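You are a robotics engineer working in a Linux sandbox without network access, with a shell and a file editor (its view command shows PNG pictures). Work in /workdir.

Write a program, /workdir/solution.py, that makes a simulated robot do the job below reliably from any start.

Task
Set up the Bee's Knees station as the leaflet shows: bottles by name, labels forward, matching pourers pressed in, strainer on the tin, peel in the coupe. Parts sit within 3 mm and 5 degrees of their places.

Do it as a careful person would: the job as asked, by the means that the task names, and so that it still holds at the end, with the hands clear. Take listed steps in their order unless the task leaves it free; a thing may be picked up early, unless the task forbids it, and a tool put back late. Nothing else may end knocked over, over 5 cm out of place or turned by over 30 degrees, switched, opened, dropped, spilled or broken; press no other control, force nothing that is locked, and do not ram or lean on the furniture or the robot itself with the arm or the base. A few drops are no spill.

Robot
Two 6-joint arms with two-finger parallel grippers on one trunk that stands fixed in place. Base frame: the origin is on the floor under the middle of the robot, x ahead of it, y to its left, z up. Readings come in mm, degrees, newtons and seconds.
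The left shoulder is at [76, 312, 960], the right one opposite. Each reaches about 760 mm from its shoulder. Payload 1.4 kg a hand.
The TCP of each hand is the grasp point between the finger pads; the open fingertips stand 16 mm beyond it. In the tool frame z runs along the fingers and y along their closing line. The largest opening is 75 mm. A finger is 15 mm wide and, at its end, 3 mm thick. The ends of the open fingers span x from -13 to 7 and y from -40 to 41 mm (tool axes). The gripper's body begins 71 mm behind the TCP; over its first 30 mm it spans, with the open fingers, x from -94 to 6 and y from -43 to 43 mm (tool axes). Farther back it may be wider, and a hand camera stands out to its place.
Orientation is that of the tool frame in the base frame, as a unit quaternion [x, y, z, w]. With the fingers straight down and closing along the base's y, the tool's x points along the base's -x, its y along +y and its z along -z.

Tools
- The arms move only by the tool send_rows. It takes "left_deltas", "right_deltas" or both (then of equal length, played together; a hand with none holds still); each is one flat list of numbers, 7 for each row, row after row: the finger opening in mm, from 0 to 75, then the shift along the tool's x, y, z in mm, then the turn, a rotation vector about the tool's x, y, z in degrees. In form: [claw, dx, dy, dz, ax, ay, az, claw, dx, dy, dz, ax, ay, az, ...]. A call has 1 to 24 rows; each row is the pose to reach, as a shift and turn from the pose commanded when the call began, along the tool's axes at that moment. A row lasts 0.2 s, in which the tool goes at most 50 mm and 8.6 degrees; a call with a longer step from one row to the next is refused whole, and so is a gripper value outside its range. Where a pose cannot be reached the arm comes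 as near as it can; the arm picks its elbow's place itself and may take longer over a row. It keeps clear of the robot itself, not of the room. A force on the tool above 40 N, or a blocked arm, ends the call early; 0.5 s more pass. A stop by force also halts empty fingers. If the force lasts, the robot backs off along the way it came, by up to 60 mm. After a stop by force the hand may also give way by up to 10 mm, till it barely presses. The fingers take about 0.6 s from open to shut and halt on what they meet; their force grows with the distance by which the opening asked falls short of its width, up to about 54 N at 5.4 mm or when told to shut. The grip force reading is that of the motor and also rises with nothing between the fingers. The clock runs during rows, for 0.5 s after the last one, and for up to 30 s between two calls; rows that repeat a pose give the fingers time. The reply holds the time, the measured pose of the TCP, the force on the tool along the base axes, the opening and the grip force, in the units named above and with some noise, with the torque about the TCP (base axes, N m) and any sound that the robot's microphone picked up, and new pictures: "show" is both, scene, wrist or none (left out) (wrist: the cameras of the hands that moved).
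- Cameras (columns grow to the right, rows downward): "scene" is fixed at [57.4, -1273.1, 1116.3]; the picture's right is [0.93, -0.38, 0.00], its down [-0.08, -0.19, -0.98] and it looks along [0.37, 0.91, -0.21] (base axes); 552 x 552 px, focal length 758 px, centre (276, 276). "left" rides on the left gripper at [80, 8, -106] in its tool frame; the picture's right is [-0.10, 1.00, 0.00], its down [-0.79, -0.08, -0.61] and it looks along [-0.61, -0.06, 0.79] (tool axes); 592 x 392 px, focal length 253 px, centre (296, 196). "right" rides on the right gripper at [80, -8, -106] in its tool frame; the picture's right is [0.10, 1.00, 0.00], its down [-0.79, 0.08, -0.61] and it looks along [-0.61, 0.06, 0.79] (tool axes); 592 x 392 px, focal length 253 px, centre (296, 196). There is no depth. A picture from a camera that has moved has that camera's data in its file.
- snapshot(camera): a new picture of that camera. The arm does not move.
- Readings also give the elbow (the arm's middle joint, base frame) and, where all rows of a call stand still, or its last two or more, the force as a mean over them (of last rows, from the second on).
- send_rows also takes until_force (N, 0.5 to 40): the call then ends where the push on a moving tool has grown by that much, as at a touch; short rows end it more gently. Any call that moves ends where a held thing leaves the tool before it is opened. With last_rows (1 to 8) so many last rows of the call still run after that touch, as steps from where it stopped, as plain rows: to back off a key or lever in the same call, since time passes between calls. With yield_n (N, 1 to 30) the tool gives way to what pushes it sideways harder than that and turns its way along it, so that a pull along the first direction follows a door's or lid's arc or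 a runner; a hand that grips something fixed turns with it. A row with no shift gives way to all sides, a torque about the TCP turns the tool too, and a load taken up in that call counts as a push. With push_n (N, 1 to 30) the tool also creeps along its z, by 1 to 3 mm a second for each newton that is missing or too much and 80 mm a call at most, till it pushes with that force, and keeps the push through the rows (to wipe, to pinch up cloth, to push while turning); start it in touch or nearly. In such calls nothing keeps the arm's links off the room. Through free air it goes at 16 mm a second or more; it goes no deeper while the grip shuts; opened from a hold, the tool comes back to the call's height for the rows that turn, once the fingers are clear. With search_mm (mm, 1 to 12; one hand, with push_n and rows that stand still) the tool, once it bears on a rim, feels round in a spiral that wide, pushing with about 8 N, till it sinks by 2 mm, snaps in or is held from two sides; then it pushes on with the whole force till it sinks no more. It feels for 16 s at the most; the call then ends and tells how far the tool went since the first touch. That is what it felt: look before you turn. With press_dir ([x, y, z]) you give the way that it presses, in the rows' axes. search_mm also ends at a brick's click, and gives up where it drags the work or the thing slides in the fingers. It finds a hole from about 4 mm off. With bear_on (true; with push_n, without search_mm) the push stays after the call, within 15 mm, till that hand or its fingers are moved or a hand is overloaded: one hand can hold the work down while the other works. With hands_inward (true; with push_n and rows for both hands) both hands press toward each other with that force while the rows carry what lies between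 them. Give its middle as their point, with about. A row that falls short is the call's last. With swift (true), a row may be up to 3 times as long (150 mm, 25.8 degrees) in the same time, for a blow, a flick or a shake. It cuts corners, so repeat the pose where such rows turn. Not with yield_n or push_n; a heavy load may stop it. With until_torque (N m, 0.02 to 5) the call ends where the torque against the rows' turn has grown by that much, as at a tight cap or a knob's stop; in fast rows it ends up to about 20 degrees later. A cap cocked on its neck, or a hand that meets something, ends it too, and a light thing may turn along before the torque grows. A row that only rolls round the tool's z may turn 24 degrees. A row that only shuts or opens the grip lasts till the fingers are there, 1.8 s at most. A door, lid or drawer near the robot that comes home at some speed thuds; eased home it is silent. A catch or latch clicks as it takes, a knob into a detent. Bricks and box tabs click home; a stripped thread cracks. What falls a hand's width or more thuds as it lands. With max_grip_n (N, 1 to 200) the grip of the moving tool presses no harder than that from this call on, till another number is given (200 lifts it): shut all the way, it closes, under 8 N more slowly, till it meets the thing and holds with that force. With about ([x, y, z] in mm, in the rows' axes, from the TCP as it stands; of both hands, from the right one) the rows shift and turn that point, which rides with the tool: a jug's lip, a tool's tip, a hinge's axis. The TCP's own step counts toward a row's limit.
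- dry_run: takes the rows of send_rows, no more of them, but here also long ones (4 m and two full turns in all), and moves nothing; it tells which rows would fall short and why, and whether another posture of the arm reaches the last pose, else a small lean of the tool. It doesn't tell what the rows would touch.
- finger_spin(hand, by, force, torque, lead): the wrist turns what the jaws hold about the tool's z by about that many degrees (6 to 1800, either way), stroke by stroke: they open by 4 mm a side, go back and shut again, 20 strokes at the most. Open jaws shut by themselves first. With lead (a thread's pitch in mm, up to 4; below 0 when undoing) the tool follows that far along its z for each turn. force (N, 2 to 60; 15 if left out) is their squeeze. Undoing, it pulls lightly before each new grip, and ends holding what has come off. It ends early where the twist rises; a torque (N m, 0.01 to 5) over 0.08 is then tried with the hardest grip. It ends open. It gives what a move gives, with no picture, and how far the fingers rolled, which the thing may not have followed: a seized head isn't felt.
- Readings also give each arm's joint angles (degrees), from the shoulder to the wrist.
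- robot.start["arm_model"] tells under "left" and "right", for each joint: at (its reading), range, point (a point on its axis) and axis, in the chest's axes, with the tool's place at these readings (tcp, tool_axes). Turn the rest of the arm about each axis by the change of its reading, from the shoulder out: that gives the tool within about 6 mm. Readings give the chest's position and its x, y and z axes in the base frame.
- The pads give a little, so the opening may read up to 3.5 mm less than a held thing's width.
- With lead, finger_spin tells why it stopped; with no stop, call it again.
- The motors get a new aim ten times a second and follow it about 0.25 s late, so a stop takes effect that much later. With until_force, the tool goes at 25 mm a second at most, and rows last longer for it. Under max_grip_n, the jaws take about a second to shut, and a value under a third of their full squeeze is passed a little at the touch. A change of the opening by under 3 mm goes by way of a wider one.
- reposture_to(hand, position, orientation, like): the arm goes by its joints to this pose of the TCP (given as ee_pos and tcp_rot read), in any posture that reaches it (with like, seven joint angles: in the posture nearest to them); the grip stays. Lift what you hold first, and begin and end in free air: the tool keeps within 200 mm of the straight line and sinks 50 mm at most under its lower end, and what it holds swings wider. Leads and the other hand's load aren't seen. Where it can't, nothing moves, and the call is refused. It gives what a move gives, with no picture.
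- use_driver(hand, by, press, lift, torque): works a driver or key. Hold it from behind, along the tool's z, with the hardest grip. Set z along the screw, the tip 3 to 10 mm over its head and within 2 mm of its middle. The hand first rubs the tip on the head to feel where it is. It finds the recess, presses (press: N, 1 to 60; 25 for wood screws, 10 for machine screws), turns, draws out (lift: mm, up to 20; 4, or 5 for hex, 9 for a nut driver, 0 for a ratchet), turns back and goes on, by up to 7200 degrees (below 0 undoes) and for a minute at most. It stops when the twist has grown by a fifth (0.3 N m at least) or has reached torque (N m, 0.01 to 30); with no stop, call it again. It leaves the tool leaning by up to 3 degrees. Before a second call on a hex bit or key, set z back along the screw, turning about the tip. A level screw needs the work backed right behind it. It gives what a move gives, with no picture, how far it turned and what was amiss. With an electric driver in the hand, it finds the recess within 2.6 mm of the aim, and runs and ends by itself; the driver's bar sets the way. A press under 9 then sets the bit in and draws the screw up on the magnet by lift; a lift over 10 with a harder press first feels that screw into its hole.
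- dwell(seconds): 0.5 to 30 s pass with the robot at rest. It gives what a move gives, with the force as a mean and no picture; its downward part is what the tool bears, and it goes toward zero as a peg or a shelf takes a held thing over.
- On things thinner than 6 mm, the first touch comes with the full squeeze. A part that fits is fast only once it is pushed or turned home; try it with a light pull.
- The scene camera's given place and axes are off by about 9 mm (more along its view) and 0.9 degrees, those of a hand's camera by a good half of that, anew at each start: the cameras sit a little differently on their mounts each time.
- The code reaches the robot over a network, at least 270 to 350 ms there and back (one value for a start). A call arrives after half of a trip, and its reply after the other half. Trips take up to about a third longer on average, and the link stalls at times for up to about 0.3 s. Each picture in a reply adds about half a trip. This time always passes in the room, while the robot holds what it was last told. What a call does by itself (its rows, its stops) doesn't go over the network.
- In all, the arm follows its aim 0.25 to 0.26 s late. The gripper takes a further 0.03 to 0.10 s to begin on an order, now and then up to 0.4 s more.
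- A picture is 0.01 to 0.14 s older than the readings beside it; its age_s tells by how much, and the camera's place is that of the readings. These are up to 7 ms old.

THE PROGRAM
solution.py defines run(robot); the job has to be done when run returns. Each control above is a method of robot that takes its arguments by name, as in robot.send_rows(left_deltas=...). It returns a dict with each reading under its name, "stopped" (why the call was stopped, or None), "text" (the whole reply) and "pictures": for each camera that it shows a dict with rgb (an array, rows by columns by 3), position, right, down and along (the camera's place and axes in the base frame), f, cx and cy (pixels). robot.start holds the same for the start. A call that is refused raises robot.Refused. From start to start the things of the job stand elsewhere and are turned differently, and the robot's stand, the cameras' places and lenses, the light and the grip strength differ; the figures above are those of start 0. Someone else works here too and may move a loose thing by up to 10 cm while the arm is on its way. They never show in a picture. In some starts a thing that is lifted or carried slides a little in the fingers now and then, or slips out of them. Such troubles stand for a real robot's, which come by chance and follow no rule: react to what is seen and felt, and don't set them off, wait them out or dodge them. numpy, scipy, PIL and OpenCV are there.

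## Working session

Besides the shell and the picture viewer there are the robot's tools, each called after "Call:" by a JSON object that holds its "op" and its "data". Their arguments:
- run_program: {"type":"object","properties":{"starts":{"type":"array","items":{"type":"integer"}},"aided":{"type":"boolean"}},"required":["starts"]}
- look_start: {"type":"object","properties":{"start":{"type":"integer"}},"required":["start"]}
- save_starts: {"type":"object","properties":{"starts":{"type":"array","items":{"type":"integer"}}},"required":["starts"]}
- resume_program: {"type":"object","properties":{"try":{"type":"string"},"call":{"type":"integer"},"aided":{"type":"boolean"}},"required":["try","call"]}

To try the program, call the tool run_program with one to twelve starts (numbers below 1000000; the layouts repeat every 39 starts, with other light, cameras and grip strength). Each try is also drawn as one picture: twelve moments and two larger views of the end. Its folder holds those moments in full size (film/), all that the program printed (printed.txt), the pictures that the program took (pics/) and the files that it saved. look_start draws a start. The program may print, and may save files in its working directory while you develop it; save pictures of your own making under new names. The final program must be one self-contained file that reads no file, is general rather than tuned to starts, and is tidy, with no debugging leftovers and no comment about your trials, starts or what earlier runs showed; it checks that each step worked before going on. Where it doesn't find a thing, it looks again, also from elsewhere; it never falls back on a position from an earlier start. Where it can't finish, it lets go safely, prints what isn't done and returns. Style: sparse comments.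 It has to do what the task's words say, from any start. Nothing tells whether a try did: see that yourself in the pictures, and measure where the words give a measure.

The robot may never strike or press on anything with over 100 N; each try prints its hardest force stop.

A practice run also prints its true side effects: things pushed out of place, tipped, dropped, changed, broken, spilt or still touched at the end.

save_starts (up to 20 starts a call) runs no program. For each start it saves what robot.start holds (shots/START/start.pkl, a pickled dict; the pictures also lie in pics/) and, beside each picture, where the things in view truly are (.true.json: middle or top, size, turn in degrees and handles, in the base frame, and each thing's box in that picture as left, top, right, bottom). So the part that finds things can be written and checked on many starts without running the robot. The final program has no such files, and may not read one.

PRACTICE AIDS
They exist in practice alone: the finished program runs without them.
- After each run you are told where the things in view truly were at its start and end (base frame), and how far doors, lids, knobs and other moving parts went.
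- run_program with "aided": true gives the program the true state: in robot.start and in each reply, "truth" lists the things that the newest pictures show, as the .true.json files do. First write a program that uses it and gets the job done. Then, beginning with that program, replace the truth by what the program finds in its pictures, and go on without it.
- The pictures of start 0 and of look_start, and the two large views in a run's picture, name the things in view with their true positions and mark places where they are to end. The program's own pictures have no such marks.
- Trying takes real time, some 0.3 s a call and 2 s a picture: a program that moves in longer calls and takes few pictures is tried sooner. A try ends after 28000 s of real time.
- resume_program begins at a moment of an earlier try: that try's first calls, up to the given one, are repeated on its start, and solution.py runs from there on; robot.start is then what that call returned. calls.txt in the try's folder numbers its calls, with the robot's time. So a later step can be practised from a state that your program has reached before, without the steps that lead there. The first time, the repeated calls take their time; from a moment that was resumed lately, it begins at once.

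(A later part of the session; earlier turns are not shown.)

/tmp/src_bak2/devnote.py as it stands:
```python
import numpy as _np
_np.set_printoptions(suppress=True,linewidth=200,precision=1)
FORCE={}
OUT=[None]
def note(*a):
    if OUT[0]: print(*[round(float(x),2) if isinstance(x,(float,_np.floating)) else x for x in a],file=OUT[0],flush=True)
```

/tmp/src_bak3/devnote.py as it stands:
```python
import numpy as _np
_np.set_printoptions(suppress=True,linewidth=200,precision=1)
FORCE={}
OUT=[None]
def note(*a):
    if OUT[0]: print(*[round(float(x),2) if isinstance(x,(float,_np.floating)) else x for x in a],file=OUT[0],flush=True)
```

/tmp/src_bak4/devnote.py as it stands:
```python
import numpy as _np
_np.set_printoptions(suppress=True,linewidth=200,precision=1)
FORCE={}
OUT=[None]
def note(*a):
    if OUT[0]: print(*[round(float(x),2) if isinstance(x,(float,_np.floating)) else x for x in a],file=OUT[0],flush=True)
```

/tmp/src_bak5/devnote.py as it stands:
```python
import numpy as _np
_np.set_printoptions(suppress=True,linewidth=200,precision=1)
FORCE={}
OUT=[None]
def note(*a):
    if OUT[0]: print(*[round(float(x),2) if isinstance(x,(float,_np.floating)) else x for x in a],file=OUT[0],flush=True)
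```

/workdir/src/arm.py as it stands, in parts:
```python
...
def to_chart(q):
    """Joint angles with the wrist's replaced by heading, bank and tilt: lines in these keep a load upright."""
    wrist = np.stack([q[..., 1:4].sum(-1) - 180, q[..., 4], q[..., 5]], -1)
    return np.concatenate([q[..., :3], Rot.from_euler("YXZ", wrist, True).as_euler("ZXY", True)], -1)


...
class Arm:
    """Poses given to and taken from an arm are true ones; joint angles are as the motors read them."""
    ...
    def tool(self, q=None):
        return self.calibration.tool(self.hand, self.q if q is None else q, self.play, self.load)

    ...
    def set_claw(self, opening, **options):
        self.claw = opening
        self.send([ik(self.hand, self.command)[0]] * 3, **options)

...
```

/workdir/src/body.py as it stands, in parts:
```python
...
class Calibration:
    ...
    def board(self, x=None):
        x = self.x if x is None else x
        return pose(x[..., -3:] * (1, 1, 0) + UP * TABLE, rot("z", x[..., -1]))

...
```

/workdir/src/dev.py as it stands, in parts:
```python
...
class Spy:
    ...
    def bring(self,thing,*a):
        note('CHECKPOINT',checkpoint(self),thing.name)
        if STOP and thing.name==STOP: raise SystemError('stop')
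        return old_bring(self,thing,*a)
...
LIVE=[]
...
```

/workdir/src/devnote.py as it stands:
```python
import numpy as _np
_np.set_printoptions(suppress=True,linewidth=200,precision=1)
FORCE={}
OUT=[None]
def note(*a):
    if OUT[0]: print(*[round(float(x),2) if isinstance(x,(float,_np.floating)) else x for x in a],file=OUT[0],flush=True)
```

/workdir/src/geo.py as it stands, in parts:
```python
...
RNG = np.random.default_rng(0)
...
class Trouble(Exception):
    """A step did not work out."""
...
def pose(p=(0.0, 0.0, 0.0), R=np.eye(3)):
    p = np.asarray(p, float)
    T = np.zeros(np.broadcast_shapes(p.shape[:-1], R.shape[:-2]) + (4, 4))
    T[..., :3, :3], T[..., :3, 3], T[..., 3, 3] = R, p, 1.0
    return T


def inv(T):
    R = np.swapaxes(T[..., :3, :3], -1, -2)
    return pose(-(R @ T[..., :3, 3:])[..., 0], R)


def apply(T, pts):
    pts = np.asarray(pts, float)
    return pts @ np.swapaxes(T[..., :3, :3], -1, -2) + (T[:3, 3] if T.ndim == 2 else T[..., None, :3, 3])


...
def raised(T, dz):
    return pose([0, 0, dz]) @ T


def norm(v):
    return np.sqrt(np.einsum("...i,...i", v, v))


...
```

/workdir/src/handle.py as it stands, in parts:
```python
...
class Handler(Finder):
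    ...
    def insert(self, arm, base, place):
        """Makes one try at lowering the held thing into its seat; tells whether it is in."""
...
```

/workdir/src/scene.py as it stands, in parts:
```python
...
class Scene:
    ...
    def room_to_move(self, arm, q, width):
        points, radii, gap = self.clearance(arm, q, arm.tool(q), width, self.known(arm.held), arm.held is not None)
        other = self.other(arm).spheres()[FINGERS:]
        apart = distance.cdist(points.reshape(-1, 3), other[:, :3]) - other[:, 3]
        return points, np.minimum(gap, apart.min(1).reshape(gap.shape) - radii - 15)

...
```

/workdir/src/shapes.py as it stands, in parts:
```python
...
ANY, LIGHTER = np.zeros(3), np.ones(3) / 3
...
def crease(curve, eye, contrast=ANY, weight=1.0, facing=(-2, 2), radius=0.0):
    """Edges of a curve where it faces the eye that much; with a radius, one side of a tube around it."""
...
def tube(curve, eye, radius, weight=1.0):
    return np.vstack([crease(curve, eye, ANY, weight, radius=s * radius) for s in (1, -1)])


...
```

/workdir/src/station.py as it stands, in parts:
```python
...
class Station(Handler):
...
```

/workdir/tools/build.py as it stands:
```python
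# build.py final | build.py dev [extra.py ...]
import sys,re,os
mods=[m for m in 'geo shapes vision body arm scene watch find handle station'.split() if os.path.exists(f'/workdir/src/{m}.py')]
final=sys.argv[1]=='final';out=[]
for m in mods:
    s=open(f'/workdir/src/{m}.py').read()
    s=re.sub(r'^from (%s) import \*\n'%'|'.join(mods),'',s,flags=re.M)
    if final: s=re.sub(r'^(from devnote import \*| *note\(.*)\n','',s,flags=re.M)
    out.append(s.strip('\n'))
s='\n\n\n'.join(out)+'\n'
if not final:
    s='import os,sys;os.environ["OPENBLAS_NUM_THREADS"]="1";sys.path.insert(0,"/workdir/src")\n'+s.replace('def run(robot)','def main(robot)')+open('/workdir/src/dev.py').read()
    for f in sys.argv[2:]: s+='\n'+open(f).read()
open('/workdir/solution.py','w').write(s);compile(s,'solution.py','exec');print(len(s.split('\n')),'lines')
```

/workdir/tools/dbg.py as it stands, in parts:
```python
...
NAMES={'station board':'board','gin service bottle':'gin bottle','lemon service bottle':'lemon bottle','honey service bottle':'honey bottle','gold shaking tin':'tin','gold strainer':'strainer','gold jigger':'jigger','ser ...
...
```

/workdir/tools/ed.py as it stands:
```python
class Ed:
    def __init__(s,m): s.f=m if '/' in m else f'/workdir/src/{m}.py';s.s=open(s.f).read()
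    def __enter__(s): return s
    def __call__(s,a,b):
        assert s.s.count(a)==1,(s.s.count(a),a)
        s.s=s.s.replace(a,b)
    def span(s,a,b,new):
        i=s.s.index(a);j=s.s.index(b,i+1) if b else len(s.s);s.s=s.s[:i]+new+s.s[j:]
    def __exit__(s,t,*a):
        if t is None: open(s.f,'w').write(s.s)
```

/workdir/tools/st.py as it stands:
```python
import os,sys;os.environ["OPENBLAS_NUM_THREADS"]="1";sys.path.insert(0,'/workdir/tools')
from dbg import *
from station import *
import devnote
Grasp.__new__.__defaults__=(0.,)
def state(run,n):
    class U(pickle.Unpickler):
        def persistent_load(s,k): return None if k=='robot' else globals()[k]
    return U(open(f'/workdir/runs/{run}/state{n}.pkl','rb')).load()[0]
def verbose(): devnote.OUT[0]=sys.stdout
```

```bash
cd /workdir; grep -B9 "held up" runs/036_start16/notes.txt | cut -c1-150; cat > /tmp/e3.py <<'EOF'
import sys;sys.path.insert(0,'/workdir/tools')
from ed import Ed
with Ed('shapes') as e:
    e('''def tube(curve, eye, radius, weight=1.0):
    return np.vstack([crease(curve, eye, ANY, weight, radius=s * radius) for s in (1, -1)])
''','''def tube(curve, eye, radius, weight=1.0, facing=(-2, 2)):
    return np.vstack([crease(curve, eye, ANY, weight, facing, s * radius) for s in (1, -1)])


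def brim(curve, eye, radius):
    """The rim of an opaque vessel, of which only the near side shows from below."""
    return tube(curve, eye, radius, 0.7, (-2 if eye[2] > curve[0][0, 2] else 0, 2))
''')
    e("np.arange(5, 116, 6), eye), tube(self.outline, eye, self.RIM[2], 0.7),","np.arange(5, 116, 6), eye), brim(self.outline, eye, self.RIM[2]),")
    e("*self.RIM[:2]), tube(self.outline, eye, self.RIM[2], 0.7)])","*self.RIM[:2]), brim(self.outline, eye, self.RIM[2])])")
EOF
python /tmp/e3.py
cat > /tmp/xdrop.py <<'EOF'
DROPPED=set()
_travel=Arm.travel
def travel(self,nodes):
    if self.held and self.held.name not in DROPPED:
        DROPPED.add(self.held.name)
        u=RNG.uniform(0.02,0.9)**1.5*(len(nodes)-1);k=int(u)
        _travel(self,np.vstack([nodes[:k+1],nodes[k]+(u-k)*(nodes[k+1]-nodes[k])]))
        note('LETGO',self.held.name,self.held.pose[:3,3],'board',apply(inv(LIVE[0].board.pose),self.held.pose[:3,3]))
        self.set_claw(self.grasp.opening);self.set_claw(0.);self.set_claw(0.)
        raise Trouble('still held')
    _travel(self,nodes)
Arm.travel=travel
def carry_on(self):
    early=int(self.board.pose[1,3]*1000)%5<2
    for t in list(self.seats):
        if early!=('bottle' in t.name or 'pourer' in t.name): continue
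        if self.seats[t][0] is not self.board and self.seats[t][0] not in self.done: continue
        try: self.bring(t);note('RESULT ok',t.name)
        except Trouble as e:
            note('RESULT FAILED',t.name,e)
            if not isinstance(e,Lost): break
            self.hazards.pop(t,None);t.doubt=-99;t.pose=raised(t.pose,-700)
Station.carry_on=carry_on
EOF
python tools/build.py dev /tmp/xdrop.py
```

```text
   step [ 653.1 -417.6  820.7] miss [ -2.9   2.7 -12.8   0.4   1.7  -0.1] lag [ 0.3  1.  -0.1  0.8 -0.5  0.3] push 0.0 [-5.6, 1.4, 3.6]
   step [ 656.5 -415.6  814.9] miss [ -5.5   4.2 -16.7   1.    3.    0.1] lag [ 0.4  1.4 -0.   2.1 -0.7  0.5] push 0.0 [-7.5, 4.2, 6.4]
   step [ 658.9 -414.2  810.8] miss [ -6.7   5.7 -19.9   1.    3.4   0. ] lag [ 0.5  1.4  0.3  2.2 -1.   0.8] push 0.0 [-1.9, 0.4, 5.2]
   step [ 658.9 -414.2  810.8] miss [ -7.5   5.7 -19.9   1.1   3.1   0. ] lag [ 0.7  1.4  0.9  2.2 -1.2  1. ] push 0.0 [-1.7, -0.1, 6.1]
   step [ 658.9 -414.2  810.8] miss [ -8.1   5.7 -19.8   1.4   3.6   0.3] lag [ 0.8  1.4  1.2  2.2 -1.2  1.2] push 0.0 [-0.7, 0.1, 6.5]
   step [ 658.9 -414.2  810.8] miss [ -7.8   5.4 -19.8   1.5   4.    0.3] lag [ 0.9  1.4  1.2  2.2 -1.2  1.2] push 0.0 [2.2, -2.1, 5.5]
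   step [ 658.9 -414.2  810.8] miss [ -7.7   5.3 -19.8   1.6   3.9   0.2] lag [ 0.9  1.4  1.2  2.2 -1.2  1.2] push 0.0 [0.1, -2.0, 5.7]
   step [ 658.9 -414.2  810.8] miss [ -7.9   5.  -19.7   1.7   3.9   0.3] lag [ 1.   1.4  1.2  2.2 -1.1  1.2] push 0.0 [1.7, -2.1, 5.4]
   step [ 658.9 -414.2  810.8] miss [ -8.2   4.8 -19.8   1.8   3.9   0.4] lag [ 1.   1.4  1.2  2.2 -1.   1.2] push 0.0 [3.3, -4.0, 5.6]
TROUBLE the right hand is held up
2337 lines
```

Call:
{"op": "run_program", "data": {"starts": [1,3,5,8,11,14,17,22,26,29], "aided": true}}

```text
start 1: the program ran to its end; ended at 1372 s after 724 calls; force stops 0; side effects: none; picture: runs/038_start1/film.png
truly, at the start (base frame, mm): station board middle [478.0, -113.0, 752.0], turned -89.0 degrees; gin service bottle middle [694.0, 190.0, 825.0], turned -139.0 degrees; lemon service bottle middle [554.0, 326.0, 825.0], turned -109.0 degrees; honey service bottle middle [435.0, 147.0, 825.0], turned -89.0 degrees; gold shaking tin middle [642.0, -465.0, 800.0], turned -66.0 degrees; gold strainer middle [475.0, -403.0, 746.0], turned -178.0 degrees; gold jigger middle [554.0, 90.0, 786.0], turned -82.0 degrees; service coupe middle [422.0, 330.0, 799.0], turned 89.0 degrees; lemon peel curl middle [535.0, -548.0, 752.0], turned -84.0 degrees; yellow pourer middle [383.0, -305.0, 782.0], turned 92.0 degrees; orange pourer middle [570.0, -309.0, 788.0], turned -90.0 degrees; sugar lump middle [430.0, 543.0, 752.0], turned -75.0 degrees; sugar dish middle [430.0, 560.0, 744.0], turned -90.0 degrees; sugar lump middle [430.0, 577.0, 752.0], turned -105.0 degrees; peel dish middle [537.0, -548.0, 744.0], turned -104.0 degrees; pourer holder middle [500.0, -310.0, 752.0], turned -90.0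 degrees
truly, at the end (base frame, mm): station board middle [478.0, -113.0, 752.0], turned -89.0 degrees; gin service bottle middle [694.0, 190.0, 825.0], turned -139.0 degrees; lemon service bottle middle [554.0, 326.0, 825.0], turned -109.0 degrees; honey service bottle middle [435.0, 147.0, 825.0], turned -89.0 degrees; gold shaking tin middle [427.0, -19.0, 809.0], turned -89.0 degrees; gold strainer middle [427.0, 18.0, 865.0], turned 92.0 degrees; gold jigger middle [428.0, -114.0, 795.0], turned -41.0 degrees; service coupe middle [399.0, 256.0, 779.0], turned 142.0 degrees; orange pourer middle [570.0, -309.0, 788.0], turned -90.0 degrees; sugar lump middle [430.0, 543.0, 752.0], turned -75.0 degrees; sugar lump middle [430.0, 577.0, 752.0], turned -105.0 degrees; sugar dish middle [430.0, 560.0, 744.0], turned -90.0 degrees
Not in place: gin bottle, lemon bottle, honey bottle, green pourer, yellow pourer, orange pourer, coupe, peel.
real 1582 cpu 672 calls 724 pics 140

start 3: the program ran to its end; ended at 1804 s after 941 calls; force stops 0; side effects: none; picture: runs/038_start3/film.png
truly, at the start (base frame, mm): station board middle [327.0, 2.0, 752.0], turned -89.0 degrees; gin service bottle middle [403.0, 311.0, 825.0], turned -59.0 degrees; lemon service bottle middle [432.0, 454.0, 825.0], turned -62.0 degrees; honey service bottle middle [399.0, 209.0, 825.0], turned 131.0 degrees; gold shaking tin middle [486.0, -386.0, 800.0], turned 167.0 degrees; gold strainer middle [302.0, -307.0, 746.0], turned 178.0 degrees; gold jigger middle [254.0, 237.0, 786.0], turned -77.0 degrees; service coupe middle [277.0, 357.0, 799.0], turned 32.0 degrees; lemon peel curl middle [325.0, -447.0, 752.0], turned -63.0 degrees; green pourer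 middle [350.0, -209.0, 788.0], turned -90.0 degrees; yellow pourer middle [229.0, -223.0, 782.0], turned -82.0 degrees; orange pourer middle [420.0, -209.0, 788.0], turned -90.0 degrees; pourer holder middle [350.0, -210.0, 752.0], turned -90.0 degrees; peel dish middle [327.0, -446.0, 744.0], turned -83.0 degrees; station leaflet middle [558.0, 11.0, 873.0], turned -90.0 degrees
truly, at the end (base frame, mm): station board middle [327.0, 2.0, 752.0], turned -89.0 degrees; gin service bottle middle [381.0, 98.0, 834.0], turned -88.0 degrees; lemon service bottle middle [384.0, 5.0, 834.0], turned -88.0 degrees; honey service bottle middle [470.0, 177.0, 766.0], turned 11.0 degrees; gold shaking tin middle [486.0, -386.0, 800.0], turned 167.0 degrees; gold strainer middle [302.0, -307.0, 746.0], turned 178.0 degrees; gold jigger middle [254.0, 237.0, 786.0], turned -77.0 degrees; service coupe middle [321.0, 274.0, 799.0], turned 32.0 degrees; green pourer middle [350.0, -209.0, 788.0], turned -90.0 degrees; yellow pourer middle [229.0, -223.0, 782.0], turned -82.0 degrees; orange pourer middle [420.0, -209.0, 788.0], turned -90.0 degrees; peel dish middle [327.0, -446.0, 744.0], turned -83.0 degrees; sugar lump middle [280.0, 643.0, 752.0], turned -75.0 degrees; sugar lump middle [280.0, 677.0, 752.0], turned -105.0 degrees; sugar dish middle [280.0, 660.0, 744.0], turned -90.0 degrees; cobbler cap middle [280.0, -730.0, 752.0], turned -90.0 degrees
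Not in place: honey bottle, green pourer, yellow pourer, orange pourer, tin, strainer, jigger, coupe, peel.
real 1143 cpu 106 calls 941 pics 221

start 5: the program ran to its end; ended at 2053 s after 1000 calls; force stops 0; side effects: bk coupe broken; picture: runs/038_start5/film.png
truly, at the start (base frame, mm): station board middle [497.0, -100.0, 752.0], turned -95.0 degrees; gin service bottle middle [678.0, 170.0, 825.0], turned -97.0 degrees; lemon service bottle middle [654.0, 285.0, 825.0], turned 99.0 degrees; honey service bottle middle [530.0, 129.0, 825.0], turned 78.0 degrees; gold shaking tin middle [674.0, -475.0, 800.0], turned -54.0 degrees; gold strainer middle [459.0, -409.0, 746.0], turned 180.0 degrees; gold jigger middle [419.0, 188.0, 786.0], turned 102.0 degrees; service coupe middle [468.0, 311.0, 799.0], turned 49.0 degrees; lemon peel curl middle [403.0, -511.0, 752.0], turned -71.0 degrees; green pourer middle [500.0, -309.0, 788.0], turned -90.0 degrees; yellow pourer middle [387.0, -292.0, 782.0], turned -180.0 degrees; orange pourer middle [706.0, -363.0, 782.0], turned 70.0 degrees; pourer holder middle [500.0, -310.0, 752.0], turned -90.0 degrees; peel dish middle [405.0, -510.0, 744.0], turned -91.0 degrees; station leaflet middle [734.0, -100.0, 873.0], turned -90.0 degrees
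truly, at the end (base frame, mm): station board middle [497.0, -100.0, 752.0], turned -95.0 degrees; gin service bottle middle [678.0, 170.0, 825.0], turned -97.0 degrees; lemon service bottle middle [654.0, 285.0, 825.0], turned 99.0 degrees; honey service bottle middle [530.0, 129.0, 825.0], turned 78.0 degrees; gold shaking tin middle [620.0, -205.0, 773.0], turned -178.0 degrees; gold strainer middle [459.0, -409.0, 746.0], turned 180.0 degrees; gold jigger middle [447.0, -96.0, 795.0], turned 47.0 degrees; lemon peel curl middle [403.0, -511.0, 752.0], turned -71.0 degrees; green pourer middle [500.0, -310.0, 788.0], turned -98.0 degrees; yellow pourer middle [387.0, -292.0, 782.0], turned -180.0 degrees; orange pourer middle [706.0, -363.0, 782.0], turned 70.0 degrees; peel dish middle [405.0, -510.0, 744.0], turned -91.0 degrees; sugar lump middle [430.0, 543.0, 752.0], turned -75.0 degrees; sugar lump middle [430.0, 577.0, 752.0], turned -105.0 degrees; sugar dish middle [430.0, 560.0, 744.0], turned -90.0 degrees
Not in place: gin bottle, lemon bottle, honey bottle, green pourer, yellow pourer, orange pourer, tin, strainer, coupe, peel.
real 1299 cpu 131 calls 1000 pics 246

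start 8: the program ran to its end; ended at 2202 s after 1140 calls; force stops 0; side effects: none; picture: runs/038_start8/film.png
truly, at the start (base frame, mm): station board middle [364.0, -14.0, 752.0], turned -91.0 degrees; gin service bottle middle [483.0, 209.0, 825.0], turned -89.0 degrees; lemon service bottle middle [461.0, 312.0, 825.0], turned 121.0 degrees; honey service bottle middle [309.0, 236.0, 825.0], turned -6.0 degrees; gold shaking tin middle [439.0, -429.0, 800.0], turned 54.0 degrees; gold strainer middle [297.0, -352.0, 746.0], turned -179.0 degrees; gold jigger middle [560.0, 222.0, 786.0], turned 137.0 degrees; service coupe middle [308.0, 377.0, 799.0], turned 28.0 degrees; lemon peel curl middle [304.0, -481.0, 752.0], turned -75.0 degrees; green pourer middle [353.0, -240.0, 788.0], turned -97.0 degrees; yellow pourer middle [238.0, -256.0, 782.0], turned 43.0 degrees; orange pourer middle [423.0, -249.0, 788.0], turned -97.0 degrees; peel dish middle [305.0, -480.0, 744.0], turned -95.0 degrees; pourer holder middle [353.0, -241.0, 752.0], turned -97.0 degrees; station leaflet middle [584.0, -50.0, 873.0], turned -90.0 degrees; cobbler cap middle [280.0, -780.0, 752.0], turned -90.0 degrees
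truly, at the end (base frame, mm): station board middle [364.0, -14.0, 752.0], turned -91.0 degrees; gin service bottle middle [421.0, 79.0, 834.0], turned -91.0 degrees; lemon service bottle middle [420.0, -16.0, 834.0], turned -90.0 degrees; honey service bottle middle [419.0, -110.0, 834.0], turned -91.0 degrees; gold shaking tin middle [439.0, -429.0, 800.0], turned 54.0 degrees; gold strainer middle [297.0, -353.0, 746.0], turned -177.0 degrees; gold jigger middle [560.0, 222.0, 786.0], turned 137.0 degrees; service coupe middle [308.0, 377.0, 799.0], turned 28.0 degrees; lemon peel curl middle [304.0, -481.0, 752.0], turned -75.0 degrees; green pourer middle [422.0, 80.0, 943.0], turned -93.0 degrees; yellow pourer middle [420.0, -15.0, 943.0], turned -90.0 degrees; orange pourer middle [419.0, -109.0, 943.0], turned -92.0 degrees; peel dish middle [305.0, -480.0, 744.0], turned -95.0 degrees; ice guard middle [470.0, 660.0, 796.0], turned -90.0 degrees; pourer holder middle [353.0, -241.0, 752.0], turned -97.0 degrees; cobbler cap middle [280.0, -780.0, 752.0], turned -90.0 degrees
Not in place: tin, strainer, jigger, coupe, peel.
real 1509 cpu 125 calls 1140 pics 209

start 11: the program ran to its end; ended at 2599 s after 1285 calls; force stops 0; side effects: bk strainer on the floor; bk coupe on the floor; bk strainer was dropped, not set down; bk jigger was dropped, not set down; bk coupe was dropped, not set down; picture: runs/038_start11/film.png
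truly, at the start (base frame, mm): station board middle [484.0, -48.0, 752.0], turned -90.0 degrees; gin service bottle middle [718.0, 232.0, 825.0], turned -33.0 degrees; lemon service bottle middle [549.0, 345.0, 825.0], turned 88.0 degrees; honey service bottle middle [493.0, 206.0, 825.0], turned 52.0 degrees; gold shaking tin middle [634.0, -399.0, 800.0], turned -59.0 degrees; gold strainer middle [491.0, -358.0, 746.0], turned -178.0 degrees; gold jigger middle [635.0, 299.0, 786.0], turned 107.0 degrees; service coupe middle [437.0, 325.0, 799.0], turned 42.0 degrees; lemon peel curl middle [429.0, -484.0, 752.0], turned -93.0 degrees; green pourer middle [500.0, -259.0, 788.0], turned -90.0 degrees; yellow pourer middle [356.0, -301.0, 782.0], turned -39.0 degrees; orange pourer middle [570.0, -259.0, 788.0], turned -90.0 degrees; peel dish middle [431.0, -484.0, 744.0], turned -113.0 degrees; sugar lump middle [430.0, 593.0, 752.0], turned -75.0 degrees; sugar dish middle [430.0, 610.0, 744.0], turned -90.0 degrees; sugar lump middle [430.0, 627.0, 752.0], turned -105.0 degrees
truly, at the end (base frame, mm): station board middle [484.0, -48.0, 752.0], turned -90.0 degrees; gin service bottle middle [718.0, 232.0, 825.0], turned -33.0 degrees; lemon service bottle middle [549.0, 345.0, 825.0], turned 88.0 degrees; honey service bottle middle [493.0, 206.0, 825.0], turned 52.0 degrees; gold shaking tin middle [433.0, 48.0, 809.0], turned -48.0 degrees; service coupe middle [95.0, 474.0, 40.0], turned -137.0 degrees; lemon peel curl middle [429.0, -484.0, 752.0], turned -93.0 degrees; green pourer middle [500.0, -259.0, 788.0], turned -90.0 degrees; yellow pourer middle [356.0, -301.0, 782.0], turned -39.0 degrees; orange pourer middle [570.0, -259.0, 788.0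], turned -90.0 degrees; sugar lump middle [430.0, 593.0, 752.0], turned -75.0 degrees; peel dish middle [431.0, -484.0, 744.0], turned -113.0 degrees; sugar lump middle [430.0, 627.0, 752.0], turned -105.0 degrees; sugar dish middle [430.0, 610.0, 744.0], turned -90.0 degrees
Not in place: gin bottle, lemon bottle, honey bottle, green pourer, yellow pourer, orange pourer, strainer, jigger, coupe, peel.
real 1672 cpu 145 calls 1285 pics 326

start 14: the program ran to its end; ended at 2646 s after 1392 calls; force stops 0; side effects: bk jigger on the floor; bk jigger was dropped, not set down; bk tin was dropped, not set down; bk coupe was dropped, not set down; picture: runs/038_start14/film.png
truly, at the start (base frame, mm): station board middle [384.0, -70.0, 752.0], turned -90.0 degrees; gin service bottle middle [516.0, 215.0, 825.0], turned 81.0 degrees; lemon service bottle middle [661.0, 268.0, 825.0], turned 56.0 degrees; honey service bottle middle [429.0, 203.0, 825.0], turned -61.0 degrees; gold shaking tin middle [634.0, -379.0, 800.0], turned -75.0 degrees; gold strainer middle [382.0, -354.0, 746.0], turned 177.0 degrees; gold jigger middle [331.0, 150.0, 786.0], turned 162.0 degrees; service coupe middle [373.0, 341.0, 799.0], turned 173.0 degrees; lemon peel curl middle [391.0, -509.0, 752.0], turned -81.0 degrees; green pourer middle [400.0, -259.0, 788.0], turned -90.0 degrees; yellow pourer middle [283.0, -272.0, 782.0], turned -178.0 degrees; orange pourer middle [543.0, -297.0, 782.0], turned 36.0 degrees; peel dish middle [392.0, -508.0, 744.0], turned -101.0 degrees; pourer holder middle [400.0, -260.0, 752.0], turned -90.0 degrees; cobbler cap middle [330.0, -780.0, 752.0], turned -90.0 degrees; station leaflet middle [617.0, -49.0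, 873.0], turned -91.0 degrees
truly, at the end (base frame, mm): station board middle [384.0, -70.0, 752.0], turned -90.0 degrees; gin service bottle middle [516.0, 215.0, 825.0], turned 81.0 degrees; lemon service bottle middle [661.0, 268.0, 825.0], turned 56.0 degrees; honey service bottle middle [429.0, 203.0, 825.0], turned -61.0 degrees; gold shaking tin middle [335.0, 27.0, 809.0], turned 43.0 degrees; gold strainer middle [336.0, 64.0, 865.0], turned 90.0 degrees; service coupe middle [338.0, 186.0, 780.0], turned 167.0 degrees; lemon peel curl middle [395.0, -519.0, 752.0], turned -61.0 degrees; green pourer middle [400.0, -259.0, 788.0], turned -90.0 degrees; yellow pourer middle [283.0, -272.0, 782.0], turned -178.0 degrees; orange pourer middle [543.0, -297.0, 782.0], turned 36.0 degrees; peel dish middle [394.0, -511.0, 744.0], turned -112.0 degrees
Not in place: gin bottle, lemon bottle, honey bottle, green pourer, yellow pourer, orange pourer, jigger, coupe, peel.
real 1650 cpu 156 calls 1392 pics 322

start 17: the program ran to its end; ended at 706 s after 348 calls; force stops 0; side effects: none; picture: runs/038_start17/film.png
truly, at the start (base frame, mm): station board middle [468.0, -1.0, 752.0], turned -89.0 degrees; gin service bottle middle [613.0, 277.0, 825.0], turned 171.0 degrees; lemon service bottle middle [535.0, 406.0, 825.0], turned -105.0 degrees; honey service bottle middle [489.0, 243.0, 825.0], turned 148.0 degrees; gold shaking tin middle [722.0, -362.0, 800.0], turned 92.0 degrees; gold strainer middle [572.0, -360.0, 746.0], turned -155.0 degrees; gold jigger middle [407.0, 202.0, 786.0], turned 158.0 degrees; service coupe middle [414.0, 425.0, 799.0], turned -177.0 degrees; lemon peel curl middle [428.0, -330.0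, 752.0], turned -48.0 degrees; green pourer middle [466.0, -214.0, 788.0], turned -94.0 degrees; yellow pourer middle [396.0, -209.0, 788.0], turned -94.0 degrees; orange pourer middle [535.0, -219.0, 788.0], turned -94.0 degrees; pourer holder middle [465.0, -215.0, 752.0], turned -94.0 degrees; peel dish middle [430.0, -328.0, 744.0], turned -68.0 degrees; sugar lump middle [430.0, 643.0, 752.0], turned -75.0 degrees; sugar dish middle [430.0, 660.0, 744.0], turned -90.0 degrees
truly, at the end (base frame, mm): station board middle [468.0, -1.0, 752.0], turned -89.0 degrees; gin service bottle middle [613.0, 277.0, 825.0], turned 171.0 degrees; lemon service bottle middle [535.0, 406.0, 825.0], turned -105.0 degrees; honey service bottle middle [489.0, 243.0, 825.0], turned 148.0 degrees; gold shaking tin middle [745.0, -388.0, 773.0], turned 105.0 degrees; gold strainer middle [573.0, -360.0, 746.0], turned -155.0 degrees; gold jigger middle [407.0, 202.0, 786.0], turned 158.0 degrees; service coupe middle [414.0, 425.0, 799.0], turned -177.0 degrees; lemon peel curl middle [428.0, -330.0, 752.0], turned -48.0 degrees; green pourer middle [466.0, -214.0, 788.0], turned -94.0 degrees; yellow pourer middle [396.0, -209.0, 788.0], turned -94.0 degrees; orange pourer middle [535.0, -219.0, 788.0], turned -94.0 degrees; sugar lump middle [430.0, 643.0, 752.0], turned -75.0 degrees; sugar lump middle [430.0, 677.0, 752.0], turned -105.0 degrees; sugar dish middle [430.0, 660.0, 744.0], turned -90.0 degrees; peel dish middle [430.0, -328.0, 744.0], turned -68.0 degrees
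Not in place: gin bottle, lemon bottle, honey bottle, green pourer, yellow pourer, orange pourer, tin, strainer, jigger, coupe, peel.
real 452 cpu 50 calls 348 pics 91

start 22: the program ran to its end; ended at 2035 s after 1053 calls; force stops 0; side effects: bk jigger on the floor; picture: runs/038_start22/film.png
truly, at the start (base frame, mm): station board middle [402.0, -52.0, 752.0], turned -95.0 degrees; gin service bottle middle [531.0, 271.0, 825.0], turned 117.0 degrees; lemon service bottle middle [540.0, 361.0, 825.0], turned 74.0 degrees; honey service bottle middle [444.0, 182.0, 825.0], turned 18.0 degrees; gold shaking tin middle [581.0, -361.0, 800.0], turned -53.0 degrees; gold strainer middle [434.0, -356.0, 746.0], turned -173.0 degrees; gold jigger middle [289.0, 199.0, 786.0], turned 164.0 degrees; service coupe middle [386.0, 335.0, 799.0], turned -73.0 degrees; lemon peel curl middle [297.0, -375.0, 752.0], turned -73.0 degrees; green pourer middle [400.0, -259.0, 788.0], turned -90.0 degrees; yellow pourer middle [271.0, -251.0, 782.0], turned -141.0 degrees; orange pourer middle [544.0, -268.0, 755.0], turned 89.0 degrees; pourer holder middle [400.0, -260.0, 752.0], turned -90.0 degrees; sugar lump middle [330.0, 593.0, 752.0], turned -75.0 degrees; sugar dish middle [330.0, 610.0, 744.0], turned -90.0 degrees; sugar lump middle [330.0, 627.0, 752.0], turned -105.0 degrees
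truly, at the end (base frame, mm): station board middle [402.0, -52.0, 752.0], turned -95.0 degrees; gin service bottle middle [531.0, 271.0, 825.0], turned 117.0 degrees; lemon service bottle middle [540.0, 361.0, 825.0], turned 74.0 degrees; honey service bottle middle [444.0, 182.0, 825.0], turned 18.0 degrees; gold shaking tin middle [360.0, 49.0, 809.0], turned -150.0 degrees; gold strainer middle [365.0, 85.0, 865.0], turned 85.0 degrees; gold jigger middle [45.0, -790.0, 22.0], turned 168.0 degrees; service coupe middle [343.0, -140.0, 808.0], turned 174.0 degrees; lemon peel curl middle [343.0, -141.0, 829.0], turned 87.0 degrees; green pourer middle [399.0, -259.0, 788.0], turned -90.0 degrees; yellow pourer middle [271.0, -251.0, 782.0], turned -141.0 degrees; orange pourer middle [544.0, -268.0, 755.0], turned 89.0 degrees; sugar lump middle [330.0, 593.0, 752.0], turned -75.0 degrees; peel dish middle [299.0, -374.0, 744.0], turned -93.0 degrees; sugar lump middle [330.0, 627.0, 752.0], turned -105.0 degrees; sugar dish middle [330.0, 610.0, 744.0], turned -90.0 degrees
Not in place: gin bottle, lemon bottle, honey bottle, green pourer, yellow pourer, orange pourer, jigger.
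real 1361 cpu 117 calls 1053 pics 226

start 26: the program ran to its end; ended at 2601 s after 1357 calls; force stops 0; side effects: none; picture: runs/038_start26/film.png
truly, at the start (base frame, mm): station board middle [380.0, -47.0, 752.0], turned -86.0 degrees; gin service bottle middle [545.0, 206.0, 825.0], turned -97.0 degrees; lemon service bottle middle [453.0, 325.0, 825.0], turned 2.0 degrees; honey service bottle middle [388.0, 176.0, 825.0], turned -96.0 degrees; gold shaking tin middle [637.0, -445.0, 800.0], turned -13.0 degrees; gold strainer middle [377.0, -365.0, 746.0], turned -180.0 degrees; gold jigger middle [372.0, 252.0, 786.0], turned -82.0 degrees; service coupe middle [335.0, 392.0, 799.0], turned 110.0 degrees; lemon peel curl middle [391.0, -464.0, 752.0], turned -62.0 degrees; green pourer middle [400.0, -259.0, 788.0], turned -90.0 degrees; yellow pourer middle [283.0, -266.0, 782.0], turned 23.0 degrees; orange pourer middle [481.0, -373.0, 754.0], turned 2.0 degrees; pourer holder middle [400.0, -260.0, 752.0], turned -90.0 degrees; station leaflet middle [614.0, -49.0, 873.0], turned -90.0 degrees; peel dish middle [393.0, -463.0, 744.0], turned -82.0 degrees
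truly, at the end (base frame, mm): station board middle [380.0, -47.0, 752.0], turned -86.0 degrees; gin service bottle middle [429.0, 51.0, 834.0], turned -86.0 degrees; lemon service bottle middle [549.0, -42.0, 819.0], turned -88.0 degrees; honey service bottle middle [443.0, -137.0, 834.0], turned -86.0 degrees; gold shaking tin middle [525.0, -248.0, 776.0], turned -6.0 degrees; gold strainer middle [377.0, -365.0, 746.0], turned -180.0 degrees; gold jigger middle [372.0, 252.0, 786.0], turned -82.0 degrees; service coupe middle [335.0, 392.0, 799.0], turned 110.0 degrees; lemon peel curl middle [391.0, -464.0, 752.0], turned -62.0 degrees; green pourer middle [429.0, 52.0, 943.0], turned -86.0 degrees; yellow pourer middle [283.0, -266.0, 782.0], turned 23.0 degrees; orange pourer middle [443.0, -136.0, 943.0], turned -85.0 degrees; peel dish middle [393.0, -463.0, 744.0], turned -82.0 degrees
Not in place: lemon bottle, yellow pourer, tin, strainer, jigger, coupe, peel.
real 1675 cpu 172 calls 1357 pics 293

start 29: the program ran to its end; ended at 2202 s after 1145 calls; force stops 0; side effects: none; picture: runs/038_start29/film.png
truly, at the start (base frame, mm): station board middle [351.0, -13.0, 752.0], turned -90.0 degrees; gin service bottle middle [528.0, 327.0, 825.0], turned -148.0 degrees; lemon service bottle middle [487.0, 445.0, 825.0], turned -87.0 degrees; honey service bottle middle [356.0, 205.0, 825.0], turned 65.0 degrees; gold shaking tin middle [586.0, -309.0, 800.0], turned 87.0 degrees; gold strainer middle [448.0, -407.0, 746.0], turned -60.0 degrees; gold jigger middle [321.0, 289.0, 786.0], turned 99.0 degrees; service coupe middle [335.0, 430.0, 799.0], turned 73.0 degrees; lemon peel curl middle [259.0, -413.0, 752.0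], turned -58.0 degrees; green pourer middle [350.0, -209.0, 788.0], turned -90.0 degrees; yellow pourer middle [280.0, -209.0, 788.0], turned -90.0 degrees; orange pourer middle [324.0, -266.0, 782.0], turned -173.0 degrees; pourer holder middle [350.0, -210.0, 752.0], turned -90.0 degrees; station leaflet middle [578.0, -42.0, 873.0], turned -89.0 degrees; peel dish middle [261.0, -412.0, 744.0], turned -78.0 degrees
truly, at the end (base frame, mm): station board middle [351.0, -13.0, 752.0], turned -90.0 degrees; gin service bottle middle [528.0, 327.0, 825.0], turned -148.0 degrees; lemon service bottle middle [487.0, 445.0, 825.0], turned -87.0 degrees; honey service bottle middle [356.0, 205.0, 825.0], turned 65.0 degrees; gold shaking tin middle [553.0, -611.0, 773.0], turned 20.0 degrees; gold strainer middle [456.0, -407.0, 746.0], turned -55.0 degrees; gold jigger middle [303.0, -13.0, 795.0], turned -43.0 degrees; service coupe middle [301.0, -107.0, 808.0], turned -139.0 degrees; lemon peel curl middle [334.0, -171.0, 748.0], turned 180.0 degrees; green pourer middle [350.0, -209.0, 788.0], turned -90.0 degrees; yellow pourer middle [280.0, -209.0, 788.0], turned -90.0 degrees; orange pourer middle [324.0, -266.0, 782.0], turned -173.0 degrees; peel dish middle [261.0, -412.0, 744.0], turned -78.0 degrees; cobbler cap middle [280.0, -730.0, 752.0], turned -90.0 degrees; cobbler tin middle [370.0, -780.0, 795.0], turned -90.0 degrees; fountain finial middle [360.0, 740.0, 756.0], turned -90.0 degrees
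Not in place: gin bottle, lemon bottle, honey bottle, green pourer, yellow pourer, orange pourer, tin, strainer, peel.
real 1366 cpu 132 calls 1145 pics 277
```

```bash
cd /workdir; for r in runs/038_*; do echo $r; grep "LETGO\|RESULT\|TROUBLE\|CRASH" $r/notes.txt | grep -v "slipped out" | sed 's/\.[0-9]*//g; s/  */ /g' | uniq -c | cut -c6-110; done
```

```text
runs/038_start1
 1 LETGO tin [ 540 -442 899 ] board [326 70 159 ]
 1 TROUBLE the right hand is held up
 1 RESULT ok tin
 1 LETGO strainer [ 433 -235 963] board [117 -34 223]
 1 RESULT ok strainer
 1 LETGO jigger [526 -18 831] board [-98 61 91]
 1 RESULT ok jigger
 1 LETGO coupe [410 325 771] board [-443 -50 31]
 2 TROUBLE the right hand is held up
10 TROUBLE the right arm has no free way
 1 RESULT FAILED coupe the right arm has no free way
runs/038_start11
 1 RESULT ok tin
 1 LETGO strainer [ 517 -355 775] board [309 37 35]
 1 RESULT FAILED strainer the strainer is not to be found
 1 LETGO jigger [383 28 937] board [-76 -93 197]
 1 RESULT FAILED jigger the jigger is not to be found
 1 LETGO coupe [415 273 899] board [-320 -58 159]
 1 RESULT FAILED coupe the coupe is not to be found
runs/038_start14
 1 LETGO tin [ 527 -439 966] board [372 128 226]
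 1 TROUBLE the right hand is held up
 1 RESULT ok tin
 1 LETGO strainer [ 442 -341 799] board [274 43 59]
 1 RESULT ok strainer
 1 LETGO jigger [267 -12 846] board [ -54 -132 106]
 1 RESULT FAILED jigger the jigger is not to be found
 1 LETGO coupe [378 295 837] board [-362 -21 97]
 1 RESULT FAILED coupe the coupe is not to be found
runs/038_start17
 1 LETGO tin [ 645 -348 985] board [348 174 245]
11 TROUBLE no grasp takes the tin to its place
 1 RESULT FAILED tin no grasp takes the tin to its place
runs/038_start22
 1 LETGO tin [ 456 -364 861 ] board [300 93 121 ]
 1 RESULT ok tin
 1 LETGO strainer [ 432 -109 923] board [ 49 43 183]
 1 RESULT ok strainer
 1 LETGO jigger [244 66 917] board [-105 -162 177]
 1 RESULT FAILED jigger the jigger is not to be found
 1 LETGO coupe [380 335 774] board [-387 -54 34]
 1 RESULT ok coupe
 1 LETGO peel [ 316 -312 858] board [263 -52 118]
 1 RESULT ok peel
runs/038_start26
 1 LETGO gin bottle [546 205 770] board [-242 182 30]
 1 RESULT ok gin bottle
 1 LETGO lemon bottle [489 -56 908] board [ 14 107 168]
 1 RESULT FAILED lemon bottle the lemon bottle is not to be found
 1 LETGO honey bottle [333 -84 865 ] board [ 32 -50 125 ]
 1 RESULT ok honey bottle
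 1 LETGO green pourer [ 370 -214 834] board [164 -22 94]
 1 TROUBLE the green pourer slid in the fingers
 1 RESULT ok green pourer
 1 LETGO orange pourer [ 498 -256 990] board [214 102 250]
 1 LETGO tin [ 494 -212 1011] board [171 101 271]
 1 RESULT ok orange pourer
runs/038_start29
 1 LETGO tin [ 488 -406 948] board [393 127 208]
 1 RESULT FAILED tin the tin is not to be found
 1 LETGO jigger [315 274 844] board [-286 -48 104]
 1 LETGO coupe [570 261 895] board [-274 206 155]
 1 RESULT ok jigger
 1 RESULT ok coupe
 1 LETGO peel [ 318 -155 950] board [143 -44 210]
 1 RESULT FAILED peel the peel is not to be found
runs/038_start3
 1 LETGO gin bottle [407 315 774] board [-311 92 34]
 1 RESULT ok gin bottle
 1 LETGO lemon bottle [425 451 773] board [-447 113 33]
 1 RESULT ok lemon bottle
 1 LETGO honey bottle [359 234 902] board [-232 42 162]
11 TROUBLE no grasp takes the honey bottle to its place
 1 RESULT FAILED honey bottle no grasp takes the honey bottle to its place
runs/038_start5
 1 LETGO tin [ 547 -186 837] board [80 56 97]
 1 RESULT FAILED tin the tin is not to be found
 1 LETGO jigger [413 7 844 ] board [-101 -93 104 ]
 1 RESULT ok jigger
 1 LETGO coupe [464 308 770] board [-405 -68 30]
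 1 RESULT FAILED coupe the coupe is not to be found
runs/038_start8
 1 LETGO gin bottle [479 210 779] board [-230 119 39]
 1 RESULT ok gin bottle
 1 LETGO lemon bottle [450 260 842] board [-279 89 102]
 1 RESULT ok lemon bottle
 1 LETGO honey bottle [259 191 807] board [-207 -100 67]
 1 RESULT ok honey bottle
 1 LETGO green pourer [ 363 -121 1014] board [103 9 274]
 1 RESULT ok green pourer
 1 LETGO yellow pourer [ 229 -256 776] board [ 241 -120 36]
 1 RESULT ok yellow pourer
 1 LETGO orange pourer [ 410 -253 779] board [234 59 39]
 1 RESULT ok orange pourer
```

```bash
cd /workdir; cat > /tmp/tr.py <<'EOF'
# true track of a thing: prints changes
import sys;sys.path.insert(0,'/workdir/tools')
from dbg import *
run,name=sys.argv[1:3];D,calls=pickle.load(open(f'/workdir/runs/{run}/log.pkl','rb'));last=None;out=[]
for n,k,kw,r in calls:
    if r.get('heard'): out.append(f'{n}:{r["heard"][:12]}')
    for t in r.get('truth') or []:
        if NAMES.get(t['name'])==name:
            c=np.array(t['centre'])
            if last is None or np.linalg.norm(c-last)>8: out.append(f"{n}:{c.astype(int).tolist()}t{t.get('tilt','')}");last=c
print(run,name,*out[-12:])
EOF
for a in "5 coupe" "5 tin" "11 strainer" "14 coupe" "29 tin" "29 peel" "1 coupe"; do set -- $a; python /tmp/tr.py 038_start$1 $2; done; python /tmp/tr.py 038_start3 "honey bottle"; grep -A60 "LETGO coupe" runs/038_start5/notes.txt | grep -v "look\|route\|doubt" | cut -c1-120 | head -16;  grep -A200 "LETGO coupe" runs/038_start1/notes.txt | grep -v "look\|search\|step\|refit" | cut -c1-120 | sed -n 12,48p
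```

```text
038_start5 coupe 1:[468, 311, 799]t0 657:[466, 311, 813]t1 658:[467, 311, 831]t1 662:[251, 359, 517]t63 663:crash 663:[2343, 7066, -60001]t91
038_start5 tin 1:[674, -475, 800]t0 131:[674, -473, 826]t1 134:[541, -407, 954]t0 135:[548, -186, 897]t1 136:[536, -225, 798]t64 663:crash 844:[546, -212, 811]t40 845:[636, -181, 808]t28 848:[602, -224, 799]t46 854:[599, -230, 793]t64 911:[630, -180, 805]t35 914:[620, -205, 773]t85
038_start11 strainer 1:[491, -358, 746]t0 278:[492, -357, 763]t0 279:[490, -358, 779]t0 283:[488, -358, 746]t0 308:[486, -358, 757]t1 309:[488, -358, 775]t0 312:[474, -247, 930]t1 313:thud 313:[116, -375, 6]t180 599:thud 970:thud, thud
038_start14 coupe 1:[373, 341, 799]t0 162:thud 605:[357, 400, 799]t0 677:thud, thud 1058:[357, 398, 816]t1 1059:[356, 398, 831]t1 1062:[364, 294, 895]t2 1063:[338, 186, 780]t84
038_start29 tin 1:[586, -309, 800]t0 160:[583, -309, 809]t1 161:[586, -310, 829]t0 164:[479, -406, 1008]t2 165:thud 165:[607, -523, 773]t85 166:[556, -606, 773]t85 543:thud 634:thud
038_start29 peel 1:[259, -413, 752]t176 165:thud 543:thud 634:thud 845:[260, -414, 768]t176 846:[260, -415, 821]t176 849:[330, -305, 890]t175 850:[305, -166, 968]t175 851:[306, -155, 958]t175 852:[334, -171, 748]t36
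038_start1 coupe 1:[422, 330, 799]t0 141:thud 377:thud 602:[421, 330, 811]t1 603:[421, 330, 829]t1 607:[392, 247, 780]t84 714:[399, 251, 780]t85
038_start3 honey bottle 1:[399, 209, 825]t0 440:[399, 210, 841]t0 441:[398, 210, 856]t1 444:[365, 233, 988]t1 445:thud 445:[470, 177, 766]t90
LETGO coupe [464.5 308.5 770.2] board [-405.3  -68.8   30.2]
  REPLY 663 None {'heard': 'crash'}
TROUBLE the coupe slipped out of the fingers
  refit coupe 320.5 0.04 0.03 [ 0.9 -2.8 -0.5 -0.  -1.1  0. ] far 1.29
REFIND the coupe is not where it was
  search coupe [449.8 118.2 739.9] -0.0 0.1 q 0.12 0.06 20.78 221.0 2
  search coupe [449.6 119.  740. ] 0.0 0.2 q 0.06 0.05 19.83 433.0 4
  search coupe [462.1 395.9 740. ] 0.0 0.19 q 0.04 0.04 15.42 431.0 4
  search coupe [294.1 219.6 740. ] 0.0 0.28 q 0.06 0.06 12.87 359.0 4
  search coupe [279.1 257.5 740.1] -0.0 0.14 q 0.06 0.04 11.77 356.5 4
  search coupe [290.3 128.9 739.9] -0.0 0.1 q 0.06 0.06 10.45 361.0 4
  search coupe [629.7 144.2 773.8] 72.47 84.31 q 0.1 0.1 17.33 248.5 4
  search coupe [648.1 232.9 773.6] -104.24 83.87 q 0.08 0.06 20.15 355.0 4
  search coupe [226.8 290.1 772.9] -0.02 83.18 q 0.23 0.2 53.1 325.5 3
  search coupe [223.3 283.  773. ] 1.65 83.92 q 0.09 0.08 32.23 452.5 4
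  search coupe [227.5 190.9 772.6] 0.03 83.22 q 0.21 0.2 60.4 406.0 4
  route left 24 2
  route left 24 2
  doubt coupe 0.11 5.36
  route left 24 3
  doubt coupe 0.05 7.23
  route left 24 2
  doubt coupe 0.04 9.26
  route left 24 2
  doubt coupe 0.04 11.24
  route left 24 2
  route left 24 3
  route left 24 3
  route left 24 3
  route left 24 3
  route left 24 2
  refound coupe [-17.2 -27.1  34.9  78.7  55.8 -86.2]
  route left 24 2
  route left 24 2
  route left 24 2
 in place? coupe [  34.8 -456.1   28.7  -79.7   27.2   -0. ]
 plan coupe cost 2.12 2.09 0.03
MOVE coupe right [-42.9   1.6 123.5] 150.0 to [ 417.7 -213.   750. ] -29.31
  route left 24 2
  route right 24 3
TROUBLE the right hand is held up
  route right 24 3
  route left 24 2
  route left 24 2
  doubt coupe 0.14 0.19
  route left 24 2
  FAR 0.31 0.31 [ 3.9  2.2 -0.7  0.3 -0.   0.8]
 in place? coupe [  29.9 -459.4   29.1  -80.1   27.1   -0. ]
 plan coupe cost 3.74 3.72 0.03
MOVE coupe right [-42.8   1.8 122.7] 135.0 to [ 417.7 -213.   750. ] 0.69
  route left 24 2
  route right 24 3
TROUBLE the right hand is held up
```

```bash
cd /workdir; grep -n "held up" runs/038_start1/notes.txt; awk '/held up/{n++} n==3' runs/038_start1/notes.txt | head -12 | cut -c1-140; ls runs/038_start{1,3,17,14,29}/state*.pkl | tr '\n' ' '; cat > /tmp/t2.py <<'EOF'
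import sys;sys.path.insert(0,'/workdir/tools')
from st import *
verbose()
s=state('038_start1',724)
print(s.hazards)
for a in s.arms:
    p,g=s.room_to_move(a,a.q[None],a.claw);i=np.argsort(g[0])[:6]
    print(a.hand,a.q,a.tool()[:3,3],to_chart(a.q),i,g[0,i],len(g[0]),len(a.trail),a.trail)
EOF
python /tmp/t2.py
```

```text
297:TROUBLE the right hand is held up
691:TROUBLE the right hand is held up
724:TROUBLE the right hand is held up
TROUBLE the right hand is held up
   step [372.3 195.2 843.2] miss [-0.7  0.3 -3.1 -0.4  0.4  0.2] lag [ 0.  0. -0.  0.  0. -0.] push 0.0 [0.0, 1.5, -1.5]
   step [337.3 177.6 888.7] miss [-2.2 -2.   2.3  0.3  0.4  0.1] lag [ 0.1 -0.5  0.5  0.1  0.1 -0.3] push 0.0 [1.7, 2.2, -1.8]
  barred the right arm has no free way [-50. -12.  88.  75.   0.   0.]
  barred the right arm has no free way [-50. -12.  88.  75.   0.   0.]
  barred the right arm has no free way [-50. -12.  88.  75.   0.   0.]
  barred the right arm has no free way [-50. -12.  88.  75.   0.   0.]
  barred the right arm has no free way [-50. -12.  88.  75.   0.   0.]
  barred the right arm has no free way [-50. -12.  88.  75.   0.   0.]
  barred the right arm has no free way [-50. -12.  88.  75.   0.   0.]
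  barred the right arm has no free way [-50. -12.  88.  75.   0.   0.]
  barred the right arm has no free way [-50. -12.  88.  75.   0.   0.]
runs/038_start1/state108.pkl runs/038_start1/state344.pkl runs/038_start1/state454.pkl runs/038_start1/state572.pkl runs/038_start1/state724.pkl runs/038_start14/state1028.pkl runs/038_start14/state124.pkl runs/038_start14/state1392.pkl runs/038_start14/state376.pkl runs/038_start14/state599.pkl runs/038_start17/state103.pkl runs/038_start17/state348.pkl runs/038_start29/state1145.pkl runs/038_start29/state136.pkl runs/038_start29/state508.pkl runs/038_start29/state742.pkl runs/038_start29/state817.pkl runs/038_start3/state113.pkl runs/038_start3/state281.pkl runs/038_start3/state407.pkl runs/038_start3/state941.pkl {<vision.Thing object at 0x7f54203e7ce0>: (array([389.18, 247.88]), np.float64(145.0), np.float64(864.0))}
left [ 49.65 -11.49  88.04  75.08   0.22   0.31] [ 229.58  495.4  1098.5 ] [ 49.65 -11.49  88.04   0.37   0.05 -28.37] [0 1 2 3 4 5] [40. 40. 40. 40. 40. 40.] 78 1 [[-27.19  11.46 123.2   98.14   8.03 -30.86]]
right [  67.63   45.22  119.99  -67.26  -39.46 -103.81] [339.53 179.53 886.37] [ 67.63  45.22 119.99 175.01  79.34  54.78] [50 37 39 35 33 31] [-16.68  -9.98  -9.58  -6.24  -4.42  -2.6 ] 78 2 [[ -49.96  -11.95   88.21   -0.03    0.31  -28.6 ]
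 [  48.78   16.79  133.91 -145.32   63.01   53.38]]
```

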